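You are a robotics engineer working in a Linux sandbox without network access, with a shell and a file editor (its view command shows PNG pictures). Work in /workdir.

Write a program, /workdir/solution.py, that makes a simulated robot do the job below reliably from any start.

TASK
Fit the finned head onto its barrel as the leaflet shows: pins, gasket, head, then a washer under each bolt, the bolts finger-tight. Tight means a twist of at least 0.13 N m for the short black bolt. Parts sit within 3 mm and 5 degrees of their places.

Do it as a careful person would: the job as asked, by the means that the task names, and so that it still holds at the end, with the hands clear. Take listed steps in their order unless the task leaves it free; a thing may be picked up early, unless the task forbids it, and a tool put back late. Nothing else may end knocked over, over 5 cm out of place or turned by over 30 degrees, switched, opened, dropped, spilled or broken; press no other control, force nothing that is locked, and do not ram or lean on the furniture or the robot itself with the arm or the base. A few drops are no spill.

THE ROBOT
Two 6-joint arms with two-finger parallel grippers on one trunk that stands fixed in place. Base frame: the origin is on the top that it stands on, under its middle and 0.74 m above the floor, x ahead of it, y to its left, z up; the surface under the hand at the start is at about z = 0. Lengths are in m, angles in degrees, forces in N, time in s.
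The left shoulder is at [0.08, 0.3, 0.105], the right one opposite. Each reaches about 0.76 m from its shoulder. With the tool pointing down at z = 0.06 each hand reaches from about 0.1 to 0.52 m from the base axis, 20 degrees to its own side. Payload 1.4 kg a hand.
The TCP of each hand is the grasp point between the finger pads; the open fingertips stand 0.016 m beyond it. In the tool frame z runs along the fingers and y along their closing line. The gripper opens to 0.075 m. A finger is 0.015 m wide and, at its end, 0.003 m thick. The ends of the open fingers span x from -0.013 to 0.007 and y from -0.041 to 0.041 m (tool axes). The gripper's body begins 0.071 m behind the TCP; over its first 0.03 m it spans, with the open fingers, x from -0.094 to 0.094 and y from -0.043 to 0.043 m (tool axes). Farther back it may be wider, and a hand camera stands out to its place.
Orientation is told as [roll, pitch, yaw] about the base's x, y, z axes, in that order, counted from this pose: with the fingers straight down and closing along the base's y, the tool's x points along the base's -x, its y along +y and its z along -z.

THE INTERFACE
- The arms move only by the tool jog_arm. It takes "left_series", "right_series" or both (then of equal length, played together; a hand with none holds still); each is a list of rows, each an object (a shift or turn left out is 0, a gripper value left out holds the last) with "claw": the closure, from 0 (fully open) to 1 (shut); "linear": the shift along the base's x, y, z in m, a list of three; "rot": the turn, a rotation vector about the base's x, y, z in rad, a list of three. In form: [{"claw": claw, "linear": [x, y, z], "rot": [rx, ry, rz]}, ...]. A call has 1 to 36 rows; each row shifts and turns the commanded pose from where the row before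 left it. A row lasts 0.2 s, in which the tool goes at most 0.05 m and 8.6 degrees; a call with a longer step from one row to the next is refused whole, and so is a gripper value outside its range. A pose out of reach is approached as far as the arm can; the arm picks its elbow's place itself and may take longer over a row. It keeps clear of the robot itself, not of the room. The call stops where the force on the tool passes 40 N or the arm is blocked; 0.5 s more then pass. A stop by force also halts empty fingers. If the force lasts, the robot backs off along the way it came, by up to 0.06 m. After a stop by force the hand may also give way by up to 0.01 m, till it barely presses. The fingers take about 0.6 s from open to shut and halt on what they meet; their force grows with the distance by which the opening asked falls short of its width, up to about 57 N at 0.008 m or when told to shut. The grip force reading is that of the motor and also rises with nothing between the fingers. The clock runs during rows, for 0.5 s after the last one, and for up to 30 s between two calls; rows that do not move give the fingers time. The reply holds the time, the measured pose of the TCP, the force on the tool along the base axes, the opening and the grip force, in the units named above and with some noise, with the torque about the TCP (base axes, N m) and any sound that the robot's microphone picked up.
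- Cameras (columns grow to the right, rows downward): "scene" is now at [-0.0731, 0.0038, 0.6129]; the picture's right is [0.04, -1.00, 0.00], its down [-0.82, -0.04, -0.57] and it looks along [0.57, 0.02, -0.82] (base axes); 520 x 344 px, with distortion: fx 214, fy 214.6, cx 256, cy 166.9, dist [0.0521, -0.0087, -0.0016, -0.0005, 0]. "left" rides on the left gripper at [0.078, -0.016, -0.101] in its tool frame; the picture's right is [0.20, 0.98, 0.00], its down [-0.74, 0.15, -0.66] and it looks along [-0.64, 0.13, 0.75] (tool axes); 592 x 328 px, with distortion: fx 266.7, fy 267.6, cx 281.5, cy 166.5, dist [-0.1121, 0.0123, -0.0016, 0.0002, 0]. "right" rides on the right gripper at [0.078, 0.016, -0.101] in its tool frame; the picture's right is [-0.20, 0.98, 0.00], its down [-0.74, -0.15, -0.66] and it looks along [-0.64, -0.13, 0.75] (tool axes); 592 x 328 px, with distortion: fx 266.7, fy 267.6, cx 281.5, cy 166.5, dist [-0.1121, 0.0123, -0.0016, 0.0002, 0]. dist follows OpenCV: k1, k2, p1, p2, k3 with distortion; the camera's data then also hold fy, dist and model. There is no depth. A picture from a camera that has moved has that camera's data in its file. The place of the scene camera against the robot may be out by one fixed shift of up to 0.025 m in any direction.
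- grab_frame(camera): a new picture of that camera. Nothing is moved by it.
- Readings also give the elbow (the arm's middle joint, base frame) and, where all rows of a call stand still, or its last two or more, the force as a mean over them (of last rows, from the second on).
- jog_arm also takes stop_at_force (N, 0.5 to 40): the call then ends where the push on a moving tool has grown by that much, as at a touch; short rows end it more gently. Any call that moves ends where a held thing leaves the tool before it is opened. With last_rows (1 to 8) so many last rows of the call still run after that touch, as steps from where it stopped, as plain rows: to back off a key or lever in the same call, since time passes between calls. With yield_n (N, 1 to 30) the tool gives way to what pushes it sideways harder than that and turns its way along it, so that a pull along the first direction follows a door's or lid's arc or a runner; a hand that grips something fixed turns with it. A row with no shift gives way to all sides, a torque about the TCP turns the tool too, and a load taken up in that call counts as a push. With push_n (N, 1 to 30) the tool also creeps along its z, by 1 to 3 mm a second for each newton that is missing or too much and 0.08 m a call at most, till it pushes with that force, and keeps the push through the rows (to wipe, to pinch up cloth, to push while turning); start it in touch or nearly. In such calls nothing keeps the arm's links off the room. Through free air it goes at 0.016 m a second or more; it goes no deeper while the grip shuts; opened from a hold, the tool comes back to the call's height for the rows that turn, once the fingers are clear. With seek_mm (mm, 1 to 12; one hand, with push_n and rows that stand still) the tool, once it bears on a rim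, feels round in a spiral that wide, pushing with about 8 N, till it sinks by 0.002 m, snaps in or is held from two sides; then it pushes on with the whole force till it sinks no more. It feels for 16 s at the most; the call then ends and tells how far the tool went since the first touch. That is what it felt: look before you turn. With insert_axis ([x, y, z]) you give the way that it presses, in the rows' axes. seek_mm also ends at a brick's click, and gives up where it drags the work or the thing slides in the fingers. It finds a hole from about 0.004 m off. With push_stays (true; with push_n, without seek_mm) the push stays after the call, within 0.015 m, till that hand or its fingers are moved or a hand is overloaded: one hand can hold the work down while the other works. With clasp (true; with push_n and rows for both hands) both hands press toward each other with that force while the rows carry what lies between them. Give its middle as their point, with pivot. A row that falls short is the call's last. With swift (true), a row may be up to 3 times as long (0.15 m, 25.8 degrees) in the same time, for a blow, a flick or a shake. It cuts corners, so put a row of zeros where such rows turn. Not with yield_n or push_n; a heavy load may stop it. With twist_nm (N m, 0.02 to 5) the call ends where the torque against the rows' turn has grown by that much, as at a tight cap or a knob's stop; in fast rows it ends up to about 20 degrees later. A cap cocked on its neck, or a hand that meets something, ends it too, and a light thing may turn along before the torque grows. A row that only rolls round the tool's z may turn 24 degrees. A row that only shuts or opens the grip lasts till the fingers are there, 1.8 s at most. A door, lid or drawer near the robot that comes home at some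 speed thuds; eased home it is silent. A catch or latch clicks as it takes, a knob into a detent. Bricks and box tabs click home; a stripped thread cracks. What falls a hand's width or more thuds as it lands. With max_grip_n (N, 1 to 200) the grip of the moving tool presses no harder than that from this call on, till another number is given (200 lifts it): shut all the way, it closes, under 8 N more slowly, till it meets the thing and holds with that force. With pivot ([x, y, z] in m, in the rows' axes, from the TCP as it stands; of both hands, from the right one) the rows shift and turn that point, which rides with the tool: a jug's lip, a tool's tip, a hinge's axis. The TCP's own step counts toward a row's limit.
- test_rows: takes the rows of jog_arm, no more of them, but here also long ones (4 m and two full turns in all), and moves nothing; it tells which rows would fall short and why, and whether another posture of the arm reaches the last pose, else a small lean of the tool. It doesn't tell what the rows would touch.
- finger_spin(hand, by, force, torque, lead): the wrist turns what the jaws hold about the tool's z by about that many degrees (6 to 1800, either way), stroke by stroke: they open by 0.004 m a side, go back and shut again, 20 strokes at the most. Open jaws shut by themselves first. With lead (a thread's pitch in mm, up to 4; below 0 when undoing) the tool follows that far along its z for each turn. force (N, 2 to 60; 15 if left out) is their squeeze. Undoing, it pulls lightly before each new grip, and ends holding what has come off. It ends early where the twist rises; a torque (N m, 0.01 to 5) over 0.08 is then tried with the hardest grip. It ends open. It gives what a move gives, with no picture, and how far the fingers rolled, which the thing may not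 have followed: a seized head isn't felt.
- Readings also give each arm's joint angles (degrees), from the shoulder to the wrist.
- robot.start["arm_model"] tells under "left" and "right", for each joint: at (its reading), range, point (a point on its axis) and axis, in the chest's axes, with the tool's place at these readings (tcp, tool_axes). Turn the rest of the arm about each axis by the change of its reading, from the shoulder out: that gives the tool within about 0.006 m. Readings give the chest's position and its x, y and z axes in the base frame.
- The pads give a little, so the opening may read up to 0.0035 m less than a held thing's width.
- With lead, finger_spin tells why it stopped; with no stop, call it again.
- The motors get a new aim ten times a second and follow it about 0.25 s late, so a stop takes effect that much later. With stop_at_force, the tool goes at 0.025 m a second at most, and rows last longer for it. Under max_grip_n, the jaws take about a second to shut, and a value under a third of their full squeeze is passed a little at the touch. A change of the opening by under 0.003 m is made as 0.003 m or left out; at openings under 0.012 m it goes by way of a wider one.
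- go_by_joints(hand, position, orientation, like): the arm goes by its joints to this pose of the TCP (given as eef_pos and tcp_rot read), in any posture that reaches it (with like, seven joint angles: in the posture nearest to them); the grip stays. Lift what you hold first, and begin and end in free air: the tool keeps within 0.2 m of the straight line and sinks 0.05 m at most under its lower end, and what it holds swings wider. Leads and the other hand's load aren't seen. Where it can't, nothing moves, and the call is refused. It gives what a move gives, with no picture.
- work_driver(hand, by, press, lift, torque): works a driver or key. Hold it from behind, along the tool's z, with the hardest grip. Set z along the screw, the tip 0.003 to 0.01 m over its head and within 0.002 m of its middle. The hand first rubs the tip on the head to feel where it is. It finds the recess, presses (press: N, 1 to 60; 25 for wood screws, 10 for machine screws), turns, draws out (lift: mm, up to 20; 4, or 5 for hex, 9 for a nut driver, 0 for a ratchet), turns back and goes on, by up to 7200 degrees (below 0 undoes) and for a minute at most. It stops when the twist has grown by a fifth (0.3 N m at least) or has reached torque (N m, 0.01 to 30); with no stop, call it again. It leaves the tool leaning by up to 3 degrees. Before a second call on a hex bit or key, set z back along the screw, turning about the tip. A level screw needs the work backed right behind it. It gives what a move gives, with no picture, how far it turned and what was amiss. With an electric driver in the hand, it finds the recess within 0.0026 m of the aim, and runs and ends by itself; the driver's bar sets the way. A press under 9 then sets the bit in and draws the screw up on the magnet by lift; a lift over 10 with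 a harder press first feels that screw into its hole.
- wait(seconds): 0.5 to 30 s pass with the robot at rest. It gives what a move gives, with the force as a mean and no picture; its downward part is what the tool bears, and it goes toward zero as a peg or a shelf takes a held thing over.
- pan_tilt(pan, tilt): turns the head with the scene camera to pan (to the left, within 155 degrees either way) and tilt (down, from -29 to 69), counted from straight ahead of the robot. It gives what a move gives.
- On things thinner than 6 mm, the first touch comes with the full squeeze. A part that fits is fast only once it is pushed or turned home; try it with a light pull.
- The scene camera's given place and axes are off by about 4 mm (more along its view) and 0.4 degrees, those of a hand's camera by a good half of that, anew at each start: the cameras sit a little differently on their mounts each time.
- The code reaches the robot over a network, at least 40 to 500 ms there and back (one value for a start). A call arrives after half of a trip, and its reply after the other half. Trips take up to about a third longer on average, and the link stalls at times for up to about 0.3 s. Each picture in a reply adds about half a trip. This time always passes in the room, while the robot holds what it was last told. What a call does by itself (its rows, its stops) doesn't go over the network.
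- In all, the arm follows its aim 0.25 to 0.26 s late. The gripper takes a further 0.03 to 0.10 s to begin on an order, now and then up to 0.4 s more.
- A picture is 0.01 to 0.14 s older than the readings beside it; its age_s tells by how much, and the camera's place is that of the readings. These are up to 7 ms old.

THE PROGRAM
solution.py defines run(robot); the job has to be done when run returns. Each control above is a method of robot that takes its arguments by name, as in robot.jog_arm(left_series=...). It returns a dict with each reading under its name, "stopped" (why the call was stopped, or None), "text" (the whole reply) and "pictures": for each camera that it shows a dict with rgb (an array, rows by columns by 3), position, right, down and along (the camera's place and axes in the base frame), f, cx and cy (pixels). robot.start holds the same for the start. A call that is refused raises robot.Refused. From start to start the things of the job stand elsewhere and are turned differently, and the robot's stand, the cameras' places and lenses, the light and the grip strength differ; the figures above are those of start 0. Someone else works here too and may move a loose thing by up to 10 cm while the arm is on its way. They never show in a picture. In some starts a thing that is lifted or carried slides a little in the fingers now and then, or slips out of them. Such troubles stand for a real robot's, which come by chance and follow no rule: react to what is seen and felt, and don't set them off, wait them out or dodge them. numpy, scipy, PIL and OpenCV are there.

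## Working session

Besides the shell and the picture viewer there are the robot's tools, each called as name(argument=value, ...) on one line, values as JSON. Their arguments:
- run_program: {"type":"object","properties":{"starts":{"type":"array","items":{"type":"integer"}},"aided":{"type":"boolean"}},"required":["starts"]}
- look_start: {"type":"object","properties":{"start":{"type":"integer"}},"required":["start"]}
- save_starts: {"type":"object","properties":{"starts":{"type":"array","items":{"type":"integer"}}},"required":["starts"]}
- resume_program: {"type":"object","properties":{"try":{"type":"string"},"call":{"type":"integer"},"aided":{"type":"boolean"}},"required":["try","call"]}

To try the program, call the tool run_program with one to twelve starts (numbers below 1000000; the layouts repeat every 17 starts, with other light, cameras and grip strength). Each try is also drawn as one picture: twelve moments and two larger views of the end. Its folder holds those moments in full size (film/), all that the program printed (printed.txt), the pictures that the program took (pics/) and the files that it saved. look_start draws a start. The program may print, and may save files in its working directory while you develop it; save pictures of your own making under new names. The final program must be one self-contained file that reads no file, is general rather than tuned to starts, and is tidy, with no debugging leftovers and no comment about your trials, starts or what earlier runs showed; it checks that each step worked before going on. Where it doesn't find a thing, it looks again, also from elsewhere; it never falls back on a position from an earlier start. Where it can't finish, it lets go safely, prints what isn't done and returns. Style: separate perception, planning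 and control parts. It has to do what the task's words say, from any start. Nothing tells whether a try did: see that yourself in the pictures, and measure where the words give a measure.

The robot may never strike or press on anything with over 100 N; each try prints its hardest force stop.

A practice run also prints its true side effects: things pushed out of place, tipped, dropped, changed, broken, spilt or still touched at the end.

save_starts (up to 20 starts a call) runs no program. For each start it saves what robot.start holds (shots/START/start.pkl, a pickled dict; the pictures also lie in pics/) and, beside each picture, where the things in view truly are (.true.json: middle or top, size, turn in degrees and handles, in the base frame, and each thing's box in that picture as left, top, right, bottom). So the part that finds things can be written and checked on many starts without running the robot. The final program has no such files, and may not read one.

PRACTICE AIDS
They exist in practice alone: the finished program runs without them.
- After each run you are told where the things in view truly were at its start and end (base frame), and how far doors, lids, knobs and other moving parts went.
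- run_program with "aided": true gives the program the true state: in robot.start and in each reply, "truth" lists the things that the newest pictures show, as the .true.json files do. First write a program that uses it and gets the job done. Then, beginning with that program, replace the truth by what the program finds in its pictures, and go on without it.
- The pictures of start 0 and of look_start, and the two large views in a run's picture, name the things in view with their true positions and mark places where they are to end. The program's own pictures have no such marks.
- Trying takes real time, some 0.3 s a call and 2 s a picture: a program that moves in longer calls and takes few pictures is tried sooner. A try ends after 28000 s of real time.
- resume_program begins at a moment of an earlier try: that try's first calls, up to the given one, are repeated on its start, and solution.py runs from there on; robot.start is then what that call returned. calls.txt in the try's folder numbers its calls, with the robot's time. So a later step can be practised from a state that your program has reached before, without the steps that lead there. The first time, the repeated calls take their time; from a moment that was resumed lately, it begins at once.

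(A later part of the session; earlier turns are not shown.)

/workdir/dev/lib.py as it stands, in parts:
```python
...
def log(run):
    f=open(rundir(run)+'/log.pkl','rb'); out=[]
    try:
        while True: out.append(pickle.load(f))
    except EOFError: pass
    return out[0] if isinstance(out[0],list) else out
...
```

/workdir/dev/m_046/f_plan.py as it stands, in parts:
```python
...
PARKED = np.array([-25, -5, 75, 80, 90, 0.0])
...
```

```bash
cd /workdir/dev; cat m/f_plan.py m/c_kin.py m/e_find.py; cat harness.py x11.py x15.py final.sh build.sh
```

```text
# ---------------------------------------------------------------- planning: room to move

def skin(corners, spacing):
    """Points all over the surface of a convex body."""
    points = []
    for a, b, c in corners[ConvexHull(corners).simplices]:
        n = int(np.ceil(max(norm(a - b), norm(b - c), norm(c - a)) / spacing))
        points += [a + (b - a) * i / n + (c - a) * j / n for i in range(n + 1) for j in range(n + 1 - i)]
    points = np.array(points)
    _, first = np.unique(np.rint(points / (0.8 * spacing)), axis=0, return_index=True)
    return np.vstack([corners, points[first]])


FINGER_SKIN = np.vstack([skin(FINGER_HULLS[0], 0.004), skin(FINGER_HULLS[1], 0.009)])
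BODY_SKIN = np.vstack([skin(box_corners((-0.094, 0.008), (-0.043, 0.043), (-0.071, -0.101)), 0.018),
                       skin(box_corners((-0.078, -0.01), (-0.034, 0.034), (-0.101, -0.2)), 0.025),
                       skin(box_corners((0, 0.075), (-0.025, 0.025), (-0.115, -0.135)), 0.025)])
WRIST_SKIN = place(turn(1, 90), np.vstack([ring(z, 0.03, 14) for z in (0.04, 0.055, 0.07, 0.085)] + [ring(0.085, 0.015, 6)]))
CAMERA_SKIN = skin(box_corners((-0.022, 0.022), (-0.022, 0.022), (-0.025, 0.002)), 0.012)
TABLE = Block.on(np.eye(4), 0.3, 0, -0.2, 0, 1.5, 1.5)
MAST = Block.rod(np.zeros(3), np.array([-0.05, 0, 0.65]), 0.05)
PARKED = np.array([-25, -5, 75, 80, 90, 0.0])
RANDOM = np.random.default_rng(0)
ARMS_APART = 0.038     # the robot itself stops arms that come too near each other


def arm_blocks(kin, q, width, margin=0.0):
    """An arm from its foot to its hand, as obstacles."""
    frames = kin.true_links(q)
    joints, hand = [f[:3, 3] for f in frames], frames[-1]
    blocks = [Block.rod(kin.base, kin.base + 0.1 * Z, 0.06), Block.rod(joints[1], joints[2], 0.045),
              Block.rod(joints[2], joints[3], 0.055), Block.rod(joints[3], joints[4], 0.045),
              Block.on(hand, 0.008, 0, -0.2, -0.075, 0.105, 0.055),
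              Block.on(hand, -0.035, 0, -0.075, -0.035, 0.043, max(width / 2 + 0.026, 0.055)),
              Block.on(hand, -0.02, 0, -0.035, -0.012, 0.027, width / 2 + 0.017),
              Block.on(hand, -0.01, 0, -0.012, 0.003, 0.017, width / 2 + 0.007),
              Block.on(hand, -0.003, 0, 0.003, 0.015, 0.01, width / 2 + 0.004),
              Block.rod(joints[4], place(frames[4], 0.06 * X), 0.03)]
    for block in blocks:
        block.margin = margin
    return blocks


class Room:
    """Tells how much room an arm has among obstacles, and finds it ways between them."""
    AMPLE = 0.07

    def __init__(self, kin, blocks, width, load=None):
        self.kin, self.blocks, self.load = kin, list(blocks), load
        self.fingers = np.vstack(both_fingers(FINGER_SKIN, width))
        self.body = np.vstack([BODY_SKIN, place(kin.nominal_mount, CAMERA_SKIN)])
        self.inverses, self.halves = np.array([b.inverse for b in self.blocks]), np.array([b.half for b in self.blocks])
        self.margins = np.array([b.margin for b in self.blocks])

    def gaps(self, points, ample=AMPLE):
        """The least distance of these points from each obstacle."""
        middle = points.mean(0)
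        beyond = np.abs(self.inverses[:, :3] @ np.r_[middle, 1]) - self.halves
        near = norm(np.maximum(beyond, 0), axis=1) < norm(points - middle, axis=1).max() + ample + self.margins
        return np.array([min(b.distance(points).min() - b.margin, ample) if n else ample for b, n in zip(self.blocks, near)])

    def all_gaps(self, q, ample=AMPLE):
        """The room of fingers, hand, limbs and load at each obstacle, and of the hand at its own arm."""
        frames = self.kin.true_links(q)
        joints = np.array([f[:3, 3] for f in frames])
        limbs = np.vstack([np.linspace(joints[2], joints[3], 7), joints[4:5]])
        fingers = place(frames[-1], self.fingers)
        body = np.vstack([place(frames[-1], self.body), place(frames[4], WRIST_SKIN)])
        own = [Block.rod(self.kin.base, self.kin.base + 0.1 * Z, 0.06), Block.rod(joints[1], joints[2], 0.045)]
        outreach = place(inv(frames[1]), joints[4])[0] - 0.02     # the wrist keeps off the first joint's axis
        gaps = [self.gaps(fingers, ample), self.gaps(body, ample), self.gaps(limbs, ample + 0.05) - 0.05,
                [min(b.distance(np.vstack([body, fingers[::20]])).min() + 0.01, ample) for b in own], [min(outreach, ample)]]
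        if self.load is not None:
            gaps.append(self.gaps(place(frames[-1], self.load), ample))
        return np.concatenate(gaps)

    def round_all(self, q, ample=AMPLE):
        return self.all_gaps(q, ample).min()

    def strain(self, pose, lift):
        """How tight and awkward it is for the hand to come down to a pose; infinite where it can't."""
        fingers = np.minimum(*[self.gaps(place(shift(0, 0, up) @ pose, self.fingers), 0.005) for up in (0, 0.008)])
        if fingers.min() < -0.0012:
            return np.inf
        q, above = self.kin.solve(pose, 4, 1), self.kin.solve(shift(0, 0, lift) @ pose, 3, 1)
        if q is None or above is None:
            return np.inf
        rest = self.all_gaps(q, 0.02)[len(self.blocks):]
        if rest.min() < 0.004:
            return np.inf
        limits = np.clip(1 - np.minimum(q - LOWER, UPPER - q) / 15, 0, 1)
        awkward = np.array([max(0, q[0] - 60) / 40, min(0, q[1]) / 40, (q[4] - 90) / 82, q[5] / 200])
        return (2 * ((1 - fingers / 0.005) ** 3).sum() + 2 * ((1 - np.minimum(rest, 0.02) / 0.02) ** 2).sum()
                + limits @ limits + awkward @ awkward)

    def passes(self, way, wanted):
        """Whether a way keeps the wanted room, save where one of its ends is tighter."""
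        ends = [(self.kin.true(q)[:3, 3], self.all_gaps(q, wanted + 0.003) - 0.002) for q in (way[0], way[-1])]
        for a, b in zip(way, way[1:]):
            count = int(np.abs(b - a).max() / 2.0) + 2
            for share in sorted(np.linspace(0, 1, count), key=lambda s: abs(s - 0.5)):
                q = a + (b - a) * share
                point = self.kin.true(q)[:3, 3]
                least = np.min([gaps + 0.2 * norm(point - end) for end, gaps in ends], 0)
                if (self.all_gaps(q, wanted + 0.003) < np.minimum(least, wanted)).any():
                    return False
        return True

    def plain_ways(self, start, goal):
        for up, down in sorted(itertools.product((0, 6, 14, 25, 40), repeat=2), key=sum):
            yield [self.lifted(start, up), self.lifted(goal, down)]
        for lift in (0, 10):
            yield [self.lifted(start, lift), np.r_[start[0], PARKED[1:]], np.r_[goal[0], PARKED[1:]], self.lifted(goal, lift)]

    def roundabout_ways(self, start, goal):
        for _ in range(150):
            blend = RANDOM.dirichlet((1, 1, 1), 6)
            via = np.clip((blend * np.c_[start, goal, PARKED]).sum(1) + RANDOM.normal(0, 8, 6), LOWER + 5, UPPER - 5)
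            if self.round_all(via) > 0.02:
                yield [self.lifted(start, RANDOM.choice((0, 8))), via, self.lifted(goal, RANDOM.choice((0, 8)))]

    def route(self, start, goal, wanted=0.025, thorough=False):
        """Joint waypoints from start to goal, lifting the arm or going round where the direct way is tight."""
        kinds = [(self.plain_ways, wanted), (self.plain_ways, 0.55 * wanted)]
        kinds += [(self.roundabout_ways, 0.55 * wanted), (self.plain_ways, 0.005), (self.roundabout_ways, 0.005)] * thorough
        for ways, room in kinds:
            for middle in ways(start, goal):
                way = [start, *middle, goal]
                if self.passes(way, room):
                    return [b for a, b in zip(way, way[1:]) if np.abs(b - a).max() > 0] or [goal]
        raise NoRoom("no free way for the arm")

    @staticmethod
    def lifted(q, angle):
        return np.clip(q - angle * np.array([0, 0.75, 0.25, 0, 0, 0]), np.minimum(LOWER + 3, q), np.maximum(UPPER - 3, q))


# ---------------------------------------------------------------- planning: where to look from
def azimuth(kin, point):
    return np.arctan2(point[1] - kin.base[1], point[0] - kin.base[0]) / DEG


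def viewpoints(kin, targets, distances, tilts, count=250, swing=90):
    """Joints, and the camera's pose at them, for many looks at one of the targets."""
    for _ in range(count):
        point = targets[RANDOM.integers(len(targets))]
        pose = (turn(2, azimuth(kin, point) + RANDOM.uniform(-swing, swing)) @ turn(0, RANDOM.uniform(-25, 25))
                @ tool_pose((0, 0, 0), 0, RANDOM.uniform(*tilts)))
        sight = place(pose @ kin.mount @ turn(0, RANDOM.uniform(2, 22)), Z * RANDOM.uniform(*distances))
        q = kin.solve(shift(*(point - sight)) @ pose, 4, 1)
        if q is not None:
            yield q, kin.true(q) @ kin.mount


class Coverage:
    """Counts from how many directions the spots of an area have been seen well."""
    WORTH = np.array([1, 0.8, 0.45, 0.1])

    def __init__(self, spots, weights, blocks):
        self.spots, self.weights, self.blocks = spots, weights, blocks
        self.count, self.rays = np.zeros(len(spots)), []

    def news(self, lens, camera):
        rays = camera[:3, 3] - self.spots
        good = view_of(lens, camera, self.spots, self.blocks) & (unit(rays)[:, 2] > 0.5)
        fresh = np.min([np.ones(len(rays))] + [norm(unit(rays) - old, axis=1) / 0.45 for old in self.rays], 0)
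        return good * fresh * np.clip((0.46 - norm(rays, axis=1)) / 0.16, 0, 1), np.where(good[:, None], unit(rays), 9)

    def gain(self, lens, camera):
        worth = np.interp(self.count, range(len(self.WORTH)), self.WORTH)
        return (self.news(lens, camera)[0] * worth) @ self.weights / self.weights.sum()

    def add(self, picture):
        news, rays = self.news(picture, picture.pose)
        self.count += news
        self.rays.append(rays)


# ---------------------------------------------------------------- kinematics

FINGERS_DOWN = turn(1, 180)
LOWER = np.array([-148, -88, 2, -88, 2, -118.0])
UPPER = np.array([173, 118, 175, 88, 178, 118.0])
UPPER_ARM, FOREARM, WRIST = (0, 0, 0.264), (-0.06, 0, 0.245), (0, 0, -0.0743)
HAND = (-0.044, 0, -0.1658)

# How the true arm differs from its readings: link, axis of the twist, mean, deviation.
# Link 6 is the mount of the hand's camera.
FLAWS = [(0, 0, 8, 14), (0, 1, 0, 5), (0, 2, -1.5, 3), (0, 3, 0, 0.2), (0, 4, -1.05, 0.4),
         (0, 5, 0, 1.0), (1, 4, 0.2, 0.5), (1, 5, -0.1, 0.4), (2, 2, 0, 0.5), (2, 3, 0.1, 0.2),
         (2, 4, 0.9, 1.2), (3, 4, 0, 1.8), (4, 3, 0, 1.5), (4, 4, 1.2, 2.0), (5, 4, 0, 0.15),
         (5, 5, 0, 2.3), (6, 0, 0, 1.8), (6, 1, 0, 1.5), (6, 2, 0, 3), (6, 3, 0, 0.15),
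         (6, 4, 0, 0.15), (6, 5, 0, 0.15)]
FLAW_LINK, FLAW_AXIS = np.array(FLAWS)[:, :2].astype(int).T
FLAW_MEAN, FLAW_SPREAD = np.array(FLAWS)[:, 2:].T * np.where(FLAW_AXIS < 3, MM, DEG)
BACKLASH = np.array([0.13, 0, 0, 0.03, 0.03, 0.05])


def tool_pose(point, heading, tilt):
    """Hand at a point, its fingers tilted from straight down towards a heading."""
    return upright(*point, heading) @ turn(1, -tilt) @ FINGERS_DOWN


class Kinematics:
    """One arm: where its joint readings say that the hand is, and where it truly is."""

    def __init__(self, side):
        self.sign = s = 1 if side == "left" else -1
        self.base = np.array([0.06, 0.3 * s, 0.0])
        axes = [[0.203 * s, -0.7384, -0.6431], [0.9792, 0.153 * s, 0.1333 * s], [0, -0.6568, 0.7541]]
        self.nominal_mount = frame(Rotation.from_matrix(axes).as_matrix(), (0.0781, -0.0162 * s, -0.1002))
        self.set_flaws(FLAW_MEAN)

    def set_flaws(self, flaws):
        self.flaws = flaws.copy()
        twists = np.zeros((7, 6))
        twists[FLAW_LINK, FLAW_AXIS] = flaws
        self.bends = [twist(v) for v in twists]
        self.mount = self.nominal_mount @ self.bends[6]

    def links(self, q, bends=(np.eye(4),) * 6):
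        """Frames at the six joints, and last the hand's."""
        s = self.sign
        steps = (turn(2, -s * q[0]) @ shift(0.02, 0, 0.105), turn(1, q[1]) @ shift(*UPPER_ARM),
                 turn(1, q[2]) @ shift(*FOREARM), turn(1, q[3] - 180) @ shift(*WRIST),
                 turn(0, s * (q[4] - 90)), turn(2, s * q[5]) @ shift(*HAND) @ FINGERS_DOWN)
        pose, frames = shift(*self.base), []
        for bend, step in zip(bends, steps):
            frames.append(pose @ bend)
            pose = frames[-1] @ step
        return frames + [pose]

    def nominal(self, q):
        return self.links(q)[-1]

    def axes(self, frames):
        s = self.sign
        return np.array([f[:3, k] * w for f, k, w in zip(frames, (2, 1, 1, 1, 0, 2), (-s, 1, 1, 1, s, s))])

    def slopes(self, q, at=(0, 0, 0)):
        """Shift of a point on the hand, and the hand's turn, for one degree at each joint."""
        frames = self.links(q)
        axes, origins = self.axes(frames), np.array([f[:3, 3] for f in frames[:6]])
        return np.c_[np.cross(axes, place(frames[-1], at) - origins), axes].T * DEG

    def levers(self, frames, point):
        """Lever of a weight at this point about each joint."""
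        axes, reach = self.axes(frames), point - np.array([f[:3, 3] for f in frames[:6]])
        return reach[:, 0] * axes[:, 1] - reach[:, 1] * axes[:, 0]

    def torques(self, q):
        """What the arm's own weight asks of each joint, in N m."""
        frames = self.links(q)
        joints = [f[:3, 3] for f in frames]
        weights = (((joints[1] + joints[2]) / 2, 11.8, 1), ((joints[2] + joints[3]) / 2, 9.8, 2),
                   (joints[4], 4.4, 3), (place(frames[-1], (-0.03, 0, -0.11)), 9.3, 5))
        return sum(weight * self.levers(frames, point) * (np.arange(6) <= last) for point, weight, last in weights)

    def sag(self, q):
        """How far the hand's weight turns each joint beyond its reading."""
        frames = self.links(q)
        lever = self.levers(frames, place(frames[-1], (-0.04, 0, -0.12)))
        return (np.array([0, 0.65, 0, 0.6, 0, 0]) * lever + np.array([0, 0, 0, 0.18, 0.2, 0]) * np.tanh(lever / 0.01)
                - np.array([0, 0, 0, 0, 0.13, 0]) * np.sin(2 * q * DEG))

    def true_links(self, q):
        return self.links(q + self.sag(q), self.bends)

    def true(self, q):
        return self.true_links(q)[-1]

    def solve_nominal(self, pose):
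        s = self.sign
        rot = (pose @ FINGERS_DOWN)[:3, :3]
        wrist = pose[:3, 3] - rot @ HAND - self.base - 0.105 * Z
        azimuth = np.arctan2(wrist[1], wrist[0]) / DEG
        local = turn(2, -azimuth)[:3, :3] @ rot
        roll = -np.arcsin(np.clip(local[1, 2], -1, 1)) / DEG
        pitch = np.arctan2(local[0, 2], local[2, 2])
        spin = np.arctan2(local[1, 0], local[1, 1]) / DEG
        r = np.hypot(wrist[0], wrist[1]) - 0.02 - WRIST[2] * np.sin(pitch)
        z = wrist[2] - WRIST[2] * np.cos(pitch)
        a, b = norm(UPPER_ARM), norm(FOREARM)
        cosine = (r * r + z * z - a * a - b * b) / (2 * a * b)
        if abs(cosine) > 0.97:
            return None
        bend = np.arccos(cosine)
        q2 = (np.arctan2(r, z) - np.arctan2(b * np.sin(bend), a + b * cosine)) / DEG
        q3 = (bend + np.arctan2(-FOREARM[0], FOREARM[2])) / DEG
        return np.array([-s * azimuth, q2, q3, pitch / DEG + 180 - q2 - q3, 90 + s * roll, s * spin])

    def solve(self, pose, margin=2.5, rounds=3):
        """Joint readings at which the hand truly has this pose, or None."""
        q = self.solve_nominal(pose)
        for _ in range(rounds):
            if q is None or (q < LOWER - 15).any() or (q > UPPER + 15).any():
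                return None
            q = self.solve_nominal(self.nominal(q) @ inv(self.true(q)) @ pose)
        if q is None or (q < LOWER + margin).any() or (q > UPPER - margin).any():
            return None
        return q


# ---------------------------------------------------------------- perception: finding the large things

LEVELS = {"barrel": DECK_Z, "gasket": GASKET_Z, "head": BOARD_Z, "gasket board": 0.0, "bolt board": 0.0, "leaflet": 0.0}
PAINTS = {"barrel": ("blue", 0.012), "gasket": ("copper", GASKET_Z), "head": ("red", 0.063)}


def painted(rgb, colour):
    """Which pixels have a colour, once the light's own colour is taken out."""
    r, g, b = np.moveaxis((rgb + 8) / np.median(rgb + 8, (0, 1)), -1, 0)
    return {"blue": (b > 1.35 * r) & (b > 1.15 * g), "copper": (r > 1.3 * g) & (g > 1.17 * b),
            "red": (r > 1.45 * g) & (g < 1.2 * b)}[colour]


def within_reach(points):
    return (points[..., 0] > 0.1) & (points[..., 0] < 0.62) & (np.abs(points[..., 1]) < 0.62)


def patches(picture, colour, z, least):
    """Where patches of a colour would be if they lay at a height, the largest first."""
    mask = cv2.erode((painted(picture.smooth, colour) & ~picture.hidden).astype(np.uint8), np.ones((3, 3)))
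    contours, _ = cv2.findContours(cv2.dilate(mask, np.ones((5, 5))), cv2.RETR_EXTERNAL, cv2.CHAIN_APPROX_SIMPLE)
    found = []
    for contour in contours:
        rim = picture.on_level(cv2.convexHull(contour)[:, 0], z)
        middle, size, _ = cv2.minAreaRect(rim[:, :2].astype(np.float32))
        if min(size) > least and within_reach(np.array(middle)):
            found.append((min(size), np.r_[middle, z]))
    return [point for _, point in sorted(found, key=lambda f: -f[0])]


def find_large(picture, name, shape):
    """Looks for a large thing all over the table in a picture from afar; gives its rough pose or None."""
    if name in PAINTS:
        spots = patches(picture, *PAINTS[name], 0.012 if name == "head" else 0.05)[:3]
        yaws = np.arange(0, 180, 6)
    else:
        xs, ys = np.arange(0.24, 0.5, 0.08), np.arange(-0.44, 0.45, 0.08)
        spots = box_corners(xs + 0.25, ys[3:-3], [0]) if name == "leaflet" else box_corners(xs, ys, [0])
        yaws = np.arange(-114, -65, 4)
    poses = [upright(x, y, LEVELS[name], yaw) for x, y, _ in spots for yaw in yaws]
    fit = poses and locate_level(picture, poses, shape, 20, spread(20, (0.4, 0.4, 6)), 8)
    return fit.pose if fit and fit.score * fit.shown > 0.55 else None


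# What marks a thing's front: the mix of log colours that is high on the mark, by how much,
# spots on the mark, plain spots beside it, and the way that they face.
FRONTS = {"barrel": ((-0.33, -0.33, -0.33), 0.6, box_corners((-0.044, -0.042, 0.042, 0.044), (-0.007, -0.009), [0]),
                     box_corners((-0.033, 0.033), (-0.016, -0.008, 0), [0]), Z),
          "gasket": ((1, 0, -1), 0.6, box_corners((-0.008, 0, 0.008), (-0.06, -0.066), [0]),
                     box_corners((-0.046, -0.04, 0.04, 0.046), (-0.062, -0.068), [0]), Z),
          "head": ((0.5, 0.5, -1), 0.36, box_corners(np.linspace(-0.015, 0.015, 7), [-0.052], (0.005, 0.009)),
                   box_corners((-0.034, -0.027, 0.027, 0.034), [-0.052], (0.005, 0.009)), -Y)}


def front_view(lens, camera, pose, name, blocks):
    """How well a camera would see the mark of a thing's front at a pose, from 0 to 1."""
    _, _, mark, plain, facing = FRONTS[name]
    shares = [view_of(lens, camera, place(pose, spots), blocks).mean() for spots in (mark, plain)]
    square = unit(camera[:3, 3] - place(pose, mark.mean(0))) @ pose[:3, :3] @ facing
    return np.clip((square - 0.2) / 0.25, 0, 1) * np.clip(2 * shares[0] - 0.8, 0, 1) * (shares[1] > 0.4)


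def front_evidence(picture, thing, blocks):
    """Above zero where a picture shows the thing's front to be where it is taken to be, else below."""
    mix, contrast, *spots, _ = FRONTS[thing.name]
    evidence = 0.0
    for sign, pose in ((1, thing.pose), (-1, thing.pose @ turn(2, 180))):
        view = front_view(picture, picture.pose, pose, thing.name, blocks)
        if view > 0:
            shown = [p[view_of(picture, picture.pose, p, blocks)] for p in (place(pose, s) for s in spots)]
            mark, plain = (np.median(np.log(picture.sample(picture.pixels(p))[0].clip(0) + 8) @ mix) for p in shown)
            evidence += sign * view * np.clip((mark - plain) / contrast * 2.5 - 1.25, -1, 1)
    return evidence


# ================================================================ dev harness
import sys, pickle, time, traceback
np.set_printoptions(precision=2, suppress=True, linewidth=220)
U6 = spread(1, 1)


class Logged:
    def __init__(s, robot, n0=0):
        s.__dict__.update(robot=robot, start=robot.start, Refused=robot.Refused, n=n0, truth=robot.start.get('truth'), t=0, job=None, f=open('log.pkl', 'wb'))
        pickle.dump(('start', {}, robot.start, {}), s.f)

    def __getattr__(s, name):
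        if name.startswith('__'): raise AttributeError(name)
        def call(**k):
            s.n += 1
            DEV['calls'] = DEV.get('calls', 0) + 1; assert DEV['calls'] < DEV.get('max_calls', 1400), 'too many calls'
            extra = {'n': s.n}
            if s.job is not None:
                for a in s.job.arms: extra[a.side] = (a.q.copy(), a.kin.flaws.copy(), a.width, a.aim.copy())
                extra['things'] = [(t.name, t.pose.copy(), [(p.name, p.pose.copy()) for p in t.fitted]) for t in s.job.bench.things]
            r = getattr(s.robot, name)(**k)
            pickle.dump((name, k, r, extra), s.f); s.f.flush()
            if r.get('truth'): s.truth = r['truth']
            s.t = r.get('time_s', s.t)
            if r.get('stopped'): print('   [stop]', s.n, name, r['stopped'])
            return r
        return call

    def __reduce__(s): return (int, (s.n,))


DEV = {}
def tr(name): return [o for o in DEV['robot'].truth or [] if name in o['name'] and 'yaw' in o]
def say(*a): print('[%d %.0fs c%.0f]' % (DEV['robot'].n, DEV['robot'].t, time.process_time()), *a, flush=True)


class DevPickler(pickle.Pickler):
    def persistent_id(s, o):
        if isinstance(o, type) and globals().get(o.__name__) is o: return o.__name__


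class DevUnpickler(pickle.Unpickler):
    def persistent_load(s, name): return globals()[name]


def checkpoint(job, name):
    job.arms[0].note(job.robot.wait(seconds=0.5))
    job.dev_truth = job.robot.truth
    DevPickler(open('ck_%s.pkl' % name, 'wb')).dump(job); say('CHECKPOINT', name, 'call', job.robot.n)


def dev_run(robot, make, body, resume=None):
    sys.stdout = open('out.txt', 'w'); t0 = time.time()
    if resume:
        job = DevUnpickler(open(resume, 'rb')).load(); lr = DEV['robot'] = Logged(robot, job.robot); job.robot = lr
        lr.truth = lr.truth or job.dev_truth
        for a in job.arms: a.robot = lr
        job.arms[0].partner, job.arms[1].partner = job.arms[::-1]; job.__dict__.setdefault('turned', [0] * 4); job.__dict__.setdefault('tried', {}); job.__dict__.setdefault('doubts_barrel', False); job.posts = {}
        for n in ('pin', 'washer', 'bolt'): job.last_seen.setdefault(n, job.bench['gasket board' if n == 'pin' else 'bolt board'].pose[:3, 3])
        for a in job.arms: a.__dict__.setdefault('is_shut', False)
    else:
        lr = DEV['robot'] = Logged(robot); job = make(lr)
    lr.job = job
    try: body(job)
    except Exception: traceback.print_exc(file=sys.stdout)
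    say('end; real %.0f s' % (time.time() - t0))


DEVN = {'pin': 'locating pin', 'washer': 'thick washer', 'bolt': 'short black bolt', 'head': 'finned cylinder head', 'gasket': 'copper head gasket'}
def dev_miss(part):
    """believed minus true, in mm, with the barrel's own offset taken out"""
    r = DEV['robot']; T = [o for o in r.truth or [] if 'yaw' in o]
    for o in T:
        if o['name'] == 'finned cylinder barrel': DEV['barrel'] = o
    C = [o for o in T if o['name'] == DEVN[part.name]]
    if not C or 'barrel' not in DEV: return ''
    b = DEV['barrel']; W = upright(*b['centre'][:2], DECK_Z, b['yaw']); B = r.job.bench['barrel'].pose
    mid = place(part.pose, {'gasket': (0, -.011, -.001), 'head': (0, 0, .028)}[part.name]) if part.name in FRONTS else part.middle
    mid = place(W @ inv(B), mid) if norm((mid - B[:3, 3])[:2]) < 0.08 else mid + (W - B)[:3, 3]
    o = min(C, key=lambda o: norm(o['centre'] - mid))
    return '{vs true %s tilt %s}' % (((mid - o['centre']) * 1e3).round(1), o['tilt'])


def dev_retry(trace=False):
    if isinstance(sys.exc_info()[1], AssertionError): raise
    if not isinstance(sys.exc_info()[1], Trouble): traceback.print_exc(file=sys.stdout)
    if trace: print('   at', [(f.name, f.lineno) for f in traceback.extract_tb(sys.exc_info()[2])])
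    DEV['retries'] = DEV.get('retries', 0) + 1
    assert DEV['retries'] <= DEV.get('allow', 4), 'too many retries'


def dev_fault(name):
    if name in DEV.get('faults', []):
        DEV['faults'].remove(name); raise Trouble('INJECTED fault with ' + name)


STEPS = [(n, k) for n in ('pin', 'gasket', 'head', 'washer', 'bolt') for k in range(len(SEATS[n]))] + [('spin', k) for k in (0, 2, 1, 3)]
def dev_steps(j, first=0, last=99):
    for i, (n, k) in list(enumerate(STEPS))[first:last]:
        say('=====', i, n, k)
        if n == 'spin': j.persist(j.tighten, k, tries=5)
        else: j.persist(j.fit_part, n, k, tries=10)
        checkpoint(j, 's%d' % (i + 1))


def body(j):
    DEV['max_calls'] = 1150
    try:
        j.look_at_hands(); j.persist(j.survey); checkpoint(j, 's0'); dev_steps(j)
    except (Trouble, Failure) as e: say('GAVE UP', e)
    j.persist(j.clear_hands)


def run(robot): dev_run(robot, Job, body)


def body(j):
    DEV['max_calls'] = 1500; DEV['allow'] = 16
    h = int(j.robot.start['left_eef_pos'][2] * 1e4 + j.robot.start['right_eef_pos'][2] * 1e4)
    rng = np.random.default_rng(h)
    DEV['faults'] = [str(n) for n in rng.choice(['pin', 'gasket', 'head', 'washer', 'bolt'], 2, replace=False)]
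    moved = str(rng.choice(['pin', 'gasket', 'head', 'washer', 'bolt']))
    DEV['boff'] = 0.0024 * (h % 3 == 1); say('FAULTS', DEV['faults'], 'MOVED', moved, DEV['boff'])
    try:
        j.look_at_hands(); j.persist(j.survey); checkpoint(j, 's0')
        if j.bench.all(moved):
            t = j.bench.all(moved)[0]
            for _ in range(200):
                pose = shift(*rng.uniform(0.03, 0.09) * unit(rng.normal(size=2))) @ t.pose @ turn(2, rng.uniform(-20, 20) * (moved in FRONTS))
                body = np.vstack([skin(b.corners(), 0.01) for b in Thing(moved, pose).blocks()])
                if within_reach(pose[None, :3, 3])[0] and min(b.distance(body).min() for b in j.bench.blocks([t]) if b.corners()[:, 2].max() > 0.025) > 0.02:
                    say('MOVED', moved, (pose - t.pose)[:2, 3]); t.pose = pose; break
        dev_steps(j)
    except (Trouble, Failure) as e: say('GAVE UP', e)
    j.persist(j.clear_hands)


def run(robot): dev_run(robot, Job, body)
#!/bin/bash
cd /workdir/dev
cat $(for f in $(cat order.txt); do echo m/$f.py; done) | grep -v '# DEV$' > ${1:-final.py}
#!/bin/bash
cd /workdir/dev
cat $(for f in $(cat order.txt); do echo m/$f.py; done) harness.py "$@" > ../solution.py
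python3 -c "import ast;ast.parse(open('/workdir/solution.py').read())"
```

```bash
cd /workdir/dev; cat lib.py | head -60; cat p5.py; ls ../runs/047 | head -20; ls ../runs/047/* | head -30
```

```text
import pickle,time,sys,glob,json
for f in open('/workdir/dev/order.txt').read().split(): exec(compile(open(f'/workdir/dev/m/{f}.py').read(),f'/workdir/dev/m/{f}.py','exec'))
np.set_printoptions(precision=2,suppress=True,linewidth=220); U6=spread(1,1)
def rundir(run): return glob.glob(f'/workdir/runs/{run}*')[0]
def log(run):
    f=open(rundir(run)+'/log.pkl','rb'); out=[]
    try:
        while True: out.append(pickle.load(f))
    except EOFError: pass
    return out[0] if isinstance(out[0],list) else out
def shots(run,cam=None):
    out=[]
    for name,k,r,x in log(run):
        if name=='grab_frame' and (cam is None or k['camera']==cam):
            c=k['camera']; p=Picture(r['pictures'][c]); p.n=x['n']; p.cam=c; p.truth=r.get('truth'); p.x=x
            if c in x:
                p.kin=Kinematics(c); p.kin.set_flaws(x[c][1]); p.q=x[c][0]; p.w=x[c][2]; p.tool=p.kin.true(p.q); p.pose=p.tool@p.kin.mount
                p.hidden=p.cover([place(p.tool,h) for h in hand_hulls(p.w)])
            out.append(p)
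    return out
def save(f,im): cv2.imwrite(f if '/' in f else '/workdir/v/'+f,im[...,::-1] if im.ndim==3 else im)
def grid(ims,cols):
    ims=list(ims); h=max(i.shape[0] for i in ims); w=max(i.shape[1] for i in ims)
    ims=[np.pad(i,((0,h-i.shape[0]),(0,w-i.shape[1]),(0,0))) for i in ims]
    while len(ims)%cols: ims.append(np.zeros_like(ims[0]))
    return np.vstack([np.hstack(ims[i:i+cols]) for i in range(0,len(ims),cols)])
def crop(p,centre,half=50,sc=4,pts=(),gamma=1,label=None,flip=True):
    c=np.rint(p.pixels(np.array(centre)) if len(centre)==3 else centre).astype(int); hx,hy=np.broadcast_to(half,2)
    im=cv2.warpAffine(p.rgb,np.array([[sc,0,(hx-c[0]+.5)*sc-.5],[0,sc,(hy-c[1]+.5)*sc-.5]],float),(int(2*hx*sc),int(2*hy*sc)),flags=cv2.INTER_CUBIC)
    if gamma!=1: im=(255*(im/255.)**gamma).astype(np.uint8)
    for P,col in zip(pts,[(0,255,0),(255,0,255),(0,255,255),(255,255,0)]*3):
        if len(P)==0: continue
        uv=p.pixels(np.array(P)[:,:3]) if np.shape(P)[1]>2 else np.array(P)
        for u,v in (uv-c+[hx+.5,hy+.5])*sc-.5:
            if abs(u)<1e4 and abs(v)<1e4: cv2.circle(im,(int(round(u)),int(round(v))),1 if sc>=4 else 0,col,-1)
    if flip and getattr(p,'cam','')!='scene': im=im[::-1,::-1].copy()
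    cv2.putText(im,str(label if label is not None else getattr(p,'n','')),(3,14),0,0.5,(255,0,0),1)
    return im
def outl(p,pose,shape): return carried(pose,shape(place(inv(pose),p.pose[:3,3])))
def motion(run,n0=0,n1=10**9,side=None):
    for name,k,r,x in log(run)[1:]:
        if n0<=x['n']<=n1 and 'time_s' in r and name!='grab_frame':
            for s in ([side] if side else [a for a in ('left','right') if a+'_series' in k or k.get('hand')==a]):
                print(x['n'],name,r['time_s'],s,np.array(r[s+'_eef_pos'])*1000,r[s+'_tcp_rot'],'F',r[s+'_wrist_force'],'w',r[s+'_gripper_width'],r[s+'_gripper_force'],r['stopped'] or '')
def ortho(p,z,x0,x1,y0,y1,res=0.0004,gamma=0.6,lines=True):
    ys,xs=np.meshgrid(np.arange(y1,y0,-res),np.arange(x1,x0,-res))
    uv=p.pixels(np.stack([xs,ys,0*xs+z],-1)).astype(np.float32)
    im=cv2.remap(p.rgb,uv[...,0],uv[...,1],cv2.INTER_CUBIC); im=(255*(im/255.)**gamma).astype(np.uint8)
    if not lines: return im
    for x in np.arange(np.ceil(x0*100)+1,x1*100):
        v=int(round((x1-x/100)/res)); im[v:v+1,::4]=(255,0,0); cv2.putText(im,str(int(x*10)),(0,v),0,0.3,(255,0,0),1)
    for y in np.arange(np.ceil(y0*100)+1,y1*100):
        u=int(round((y1-y/100)/res)); im[::4,u:u+1]=(255,0,0)
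        if y%2==0: cv2.putText(im,str(int(y*10)),(u-12,10),0,0.3,(0,0,255),1)
    return im
def things(s):
    out={}
    for c in ('scene','left','right'):
        d=json.load(open(f'/workdir/shots/{s}/pics/000_{c}.true.json')); d=d if isinstance(d,list) else d['things']
        for o in d:
__name__='x'; exec(open('p4.py').read())
rng=np.random.default_rng(1)
for s in (6,3,14):
  j=mk(s); j.bench.things=[t for t in j.bench.things if t.name not in ('gasket','head','pin','washer')]; j.bench['barrel'].fitted=[Thing('head',SEATS['head'][0])]
  flat=[b for t in j.bench.all('gasket board','bolt board') for b in t.blocks()]; solids=j.bench.blocks()
  for name in ('bolt','washer','pin'):
    P=[GripPlanner(a,name,j.seat(name,0),j.obstacles(a,[],PARKED)) for a in j.arms]; bad=[]; n=0
    while n<40:
        c=j.bench[('barrel','bolt board','gasket board')[rng.integers(3)]].pose[:3,3]; spot=np.r_[c[:2]+rng.uniform(-.13,.13,2),0]
        low=[b for b in flat if b.corners()[:,2].max()<.01]
        pose=standing(low,spot[None])[0] if name=='washer' else lying(name,low,spot[None],rng.uniform(0,360,1))[0]
        pts=np.vstack([place(b.pose,np.vstack([ring(z,b.half[0]*.9,10) for z in np.linspace(-b.half[2],b.half[2],6)*.9])) for b in Thing(name,pose).blocks()])
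        if min(b.distance(pts).min() for b in solids)<-.0003: continue
        n+=1
        if not any(p.taking(g,pose)[0]<20 for g in DETOUR_GRIPS[name] for p in P):
            d=[(b.distance(pts).min(),t.name,i) for t in j.bench.things for i,b in enumerate(t.blocks()) if b.corners()[:,2].max()>.01]; d=min(d)
            bad.append('(%.0f,%.0f r%.0f) %s%d %.0f'%(*spot[:2]*1e3,min(norm(spot-a.kin.base) for a in j.arms)*1e3,d[1],d[2],d[0]*1e3))
    print(s,name,len(bad),'/',n,' | '.join(bad),flush=True)ls: cannot access '../runs/047': No such file or directory
ls: cannot access '../runs/047/*': No such file or directory
```

```bash
cd /workdir/dev; ls ../runs | tail -30; cat > t1.py <<'E'
from lib import *
import os
for d in sorted(glob.glob('/workdir/runs/04[567]*')):
    r=os.path.basename(d)
    try: L=log(r)
    except Exception as e: print(r,e); continue
    n=0; prev=False; out=[]
    for name,k,rep,x in L[1:]:
        if name!='jog_arm': continue
        now=False
        for s in ('left','right'):
            q=np.delete(np.array(rep[s+'_joint angles']),2); w=rep[s+'_gripper_width']
            if np.abs(q-PARKED).max()<3 and rep[s+'_gripper_force']>10 and w>0.004: now=True; ww=w
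        if now and not prev: out.append((x['n'],round(ww*1e3)))
        prev=now
    print(r,out,flush=True)
E
timeout 550 python3 t1.py
```

```text
045_start52
045_start55
045_start57
045_start58
045_start60
045_start61
046_start53
046_start56
046_start59
046_start62
046_start63
046_start64
046_start65
046_start67
046_start71
046_start72
046_start74
046_start78
047_start85
047_start86
047_start87
047_start88
047_start89
047_start90
047_start91
047_start92
047_start94
047_start95
047_start96
047_start99
045_start37 [(144, 27), (302, 18), (438, 16), (626, 16), (675, 16)]
045_start45 []
045_start48 []
045_start49 [(144, 27)]
045_start50 [(152, 27)]
045_start51 []
045_start52 []
045_start55 []
045_start57 []
045_start58 []
045_start60 [(359, 16), (499, 16)]
045_start61 []
046_start53 [(491, 18)]
046_start56 [(462, 16)]
046_start59 [(284, 18)]
046_start62 []
046_start63 []
046_start64 []
046_start65 []
046_start67 [(148, 27)]
046_start71 [(143, 27), (253, 18)]
046_start72 []
046_start74 []
046_start78 []
047_start85 [(202, 27)]
047_start86 [(359, 16)]
047_start87 []
047_start88 [(206, 27), (597, 18)]
047_start89 []
047_start90 []
047_start91 []
047_start92 [(425, 19), (502, 16), (529, 18)]
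047_start94 [(360, 18)]
047_start95 [(218, 27)]
047_start96 []
047_start99 [(372, 18), (410, 16)]
```

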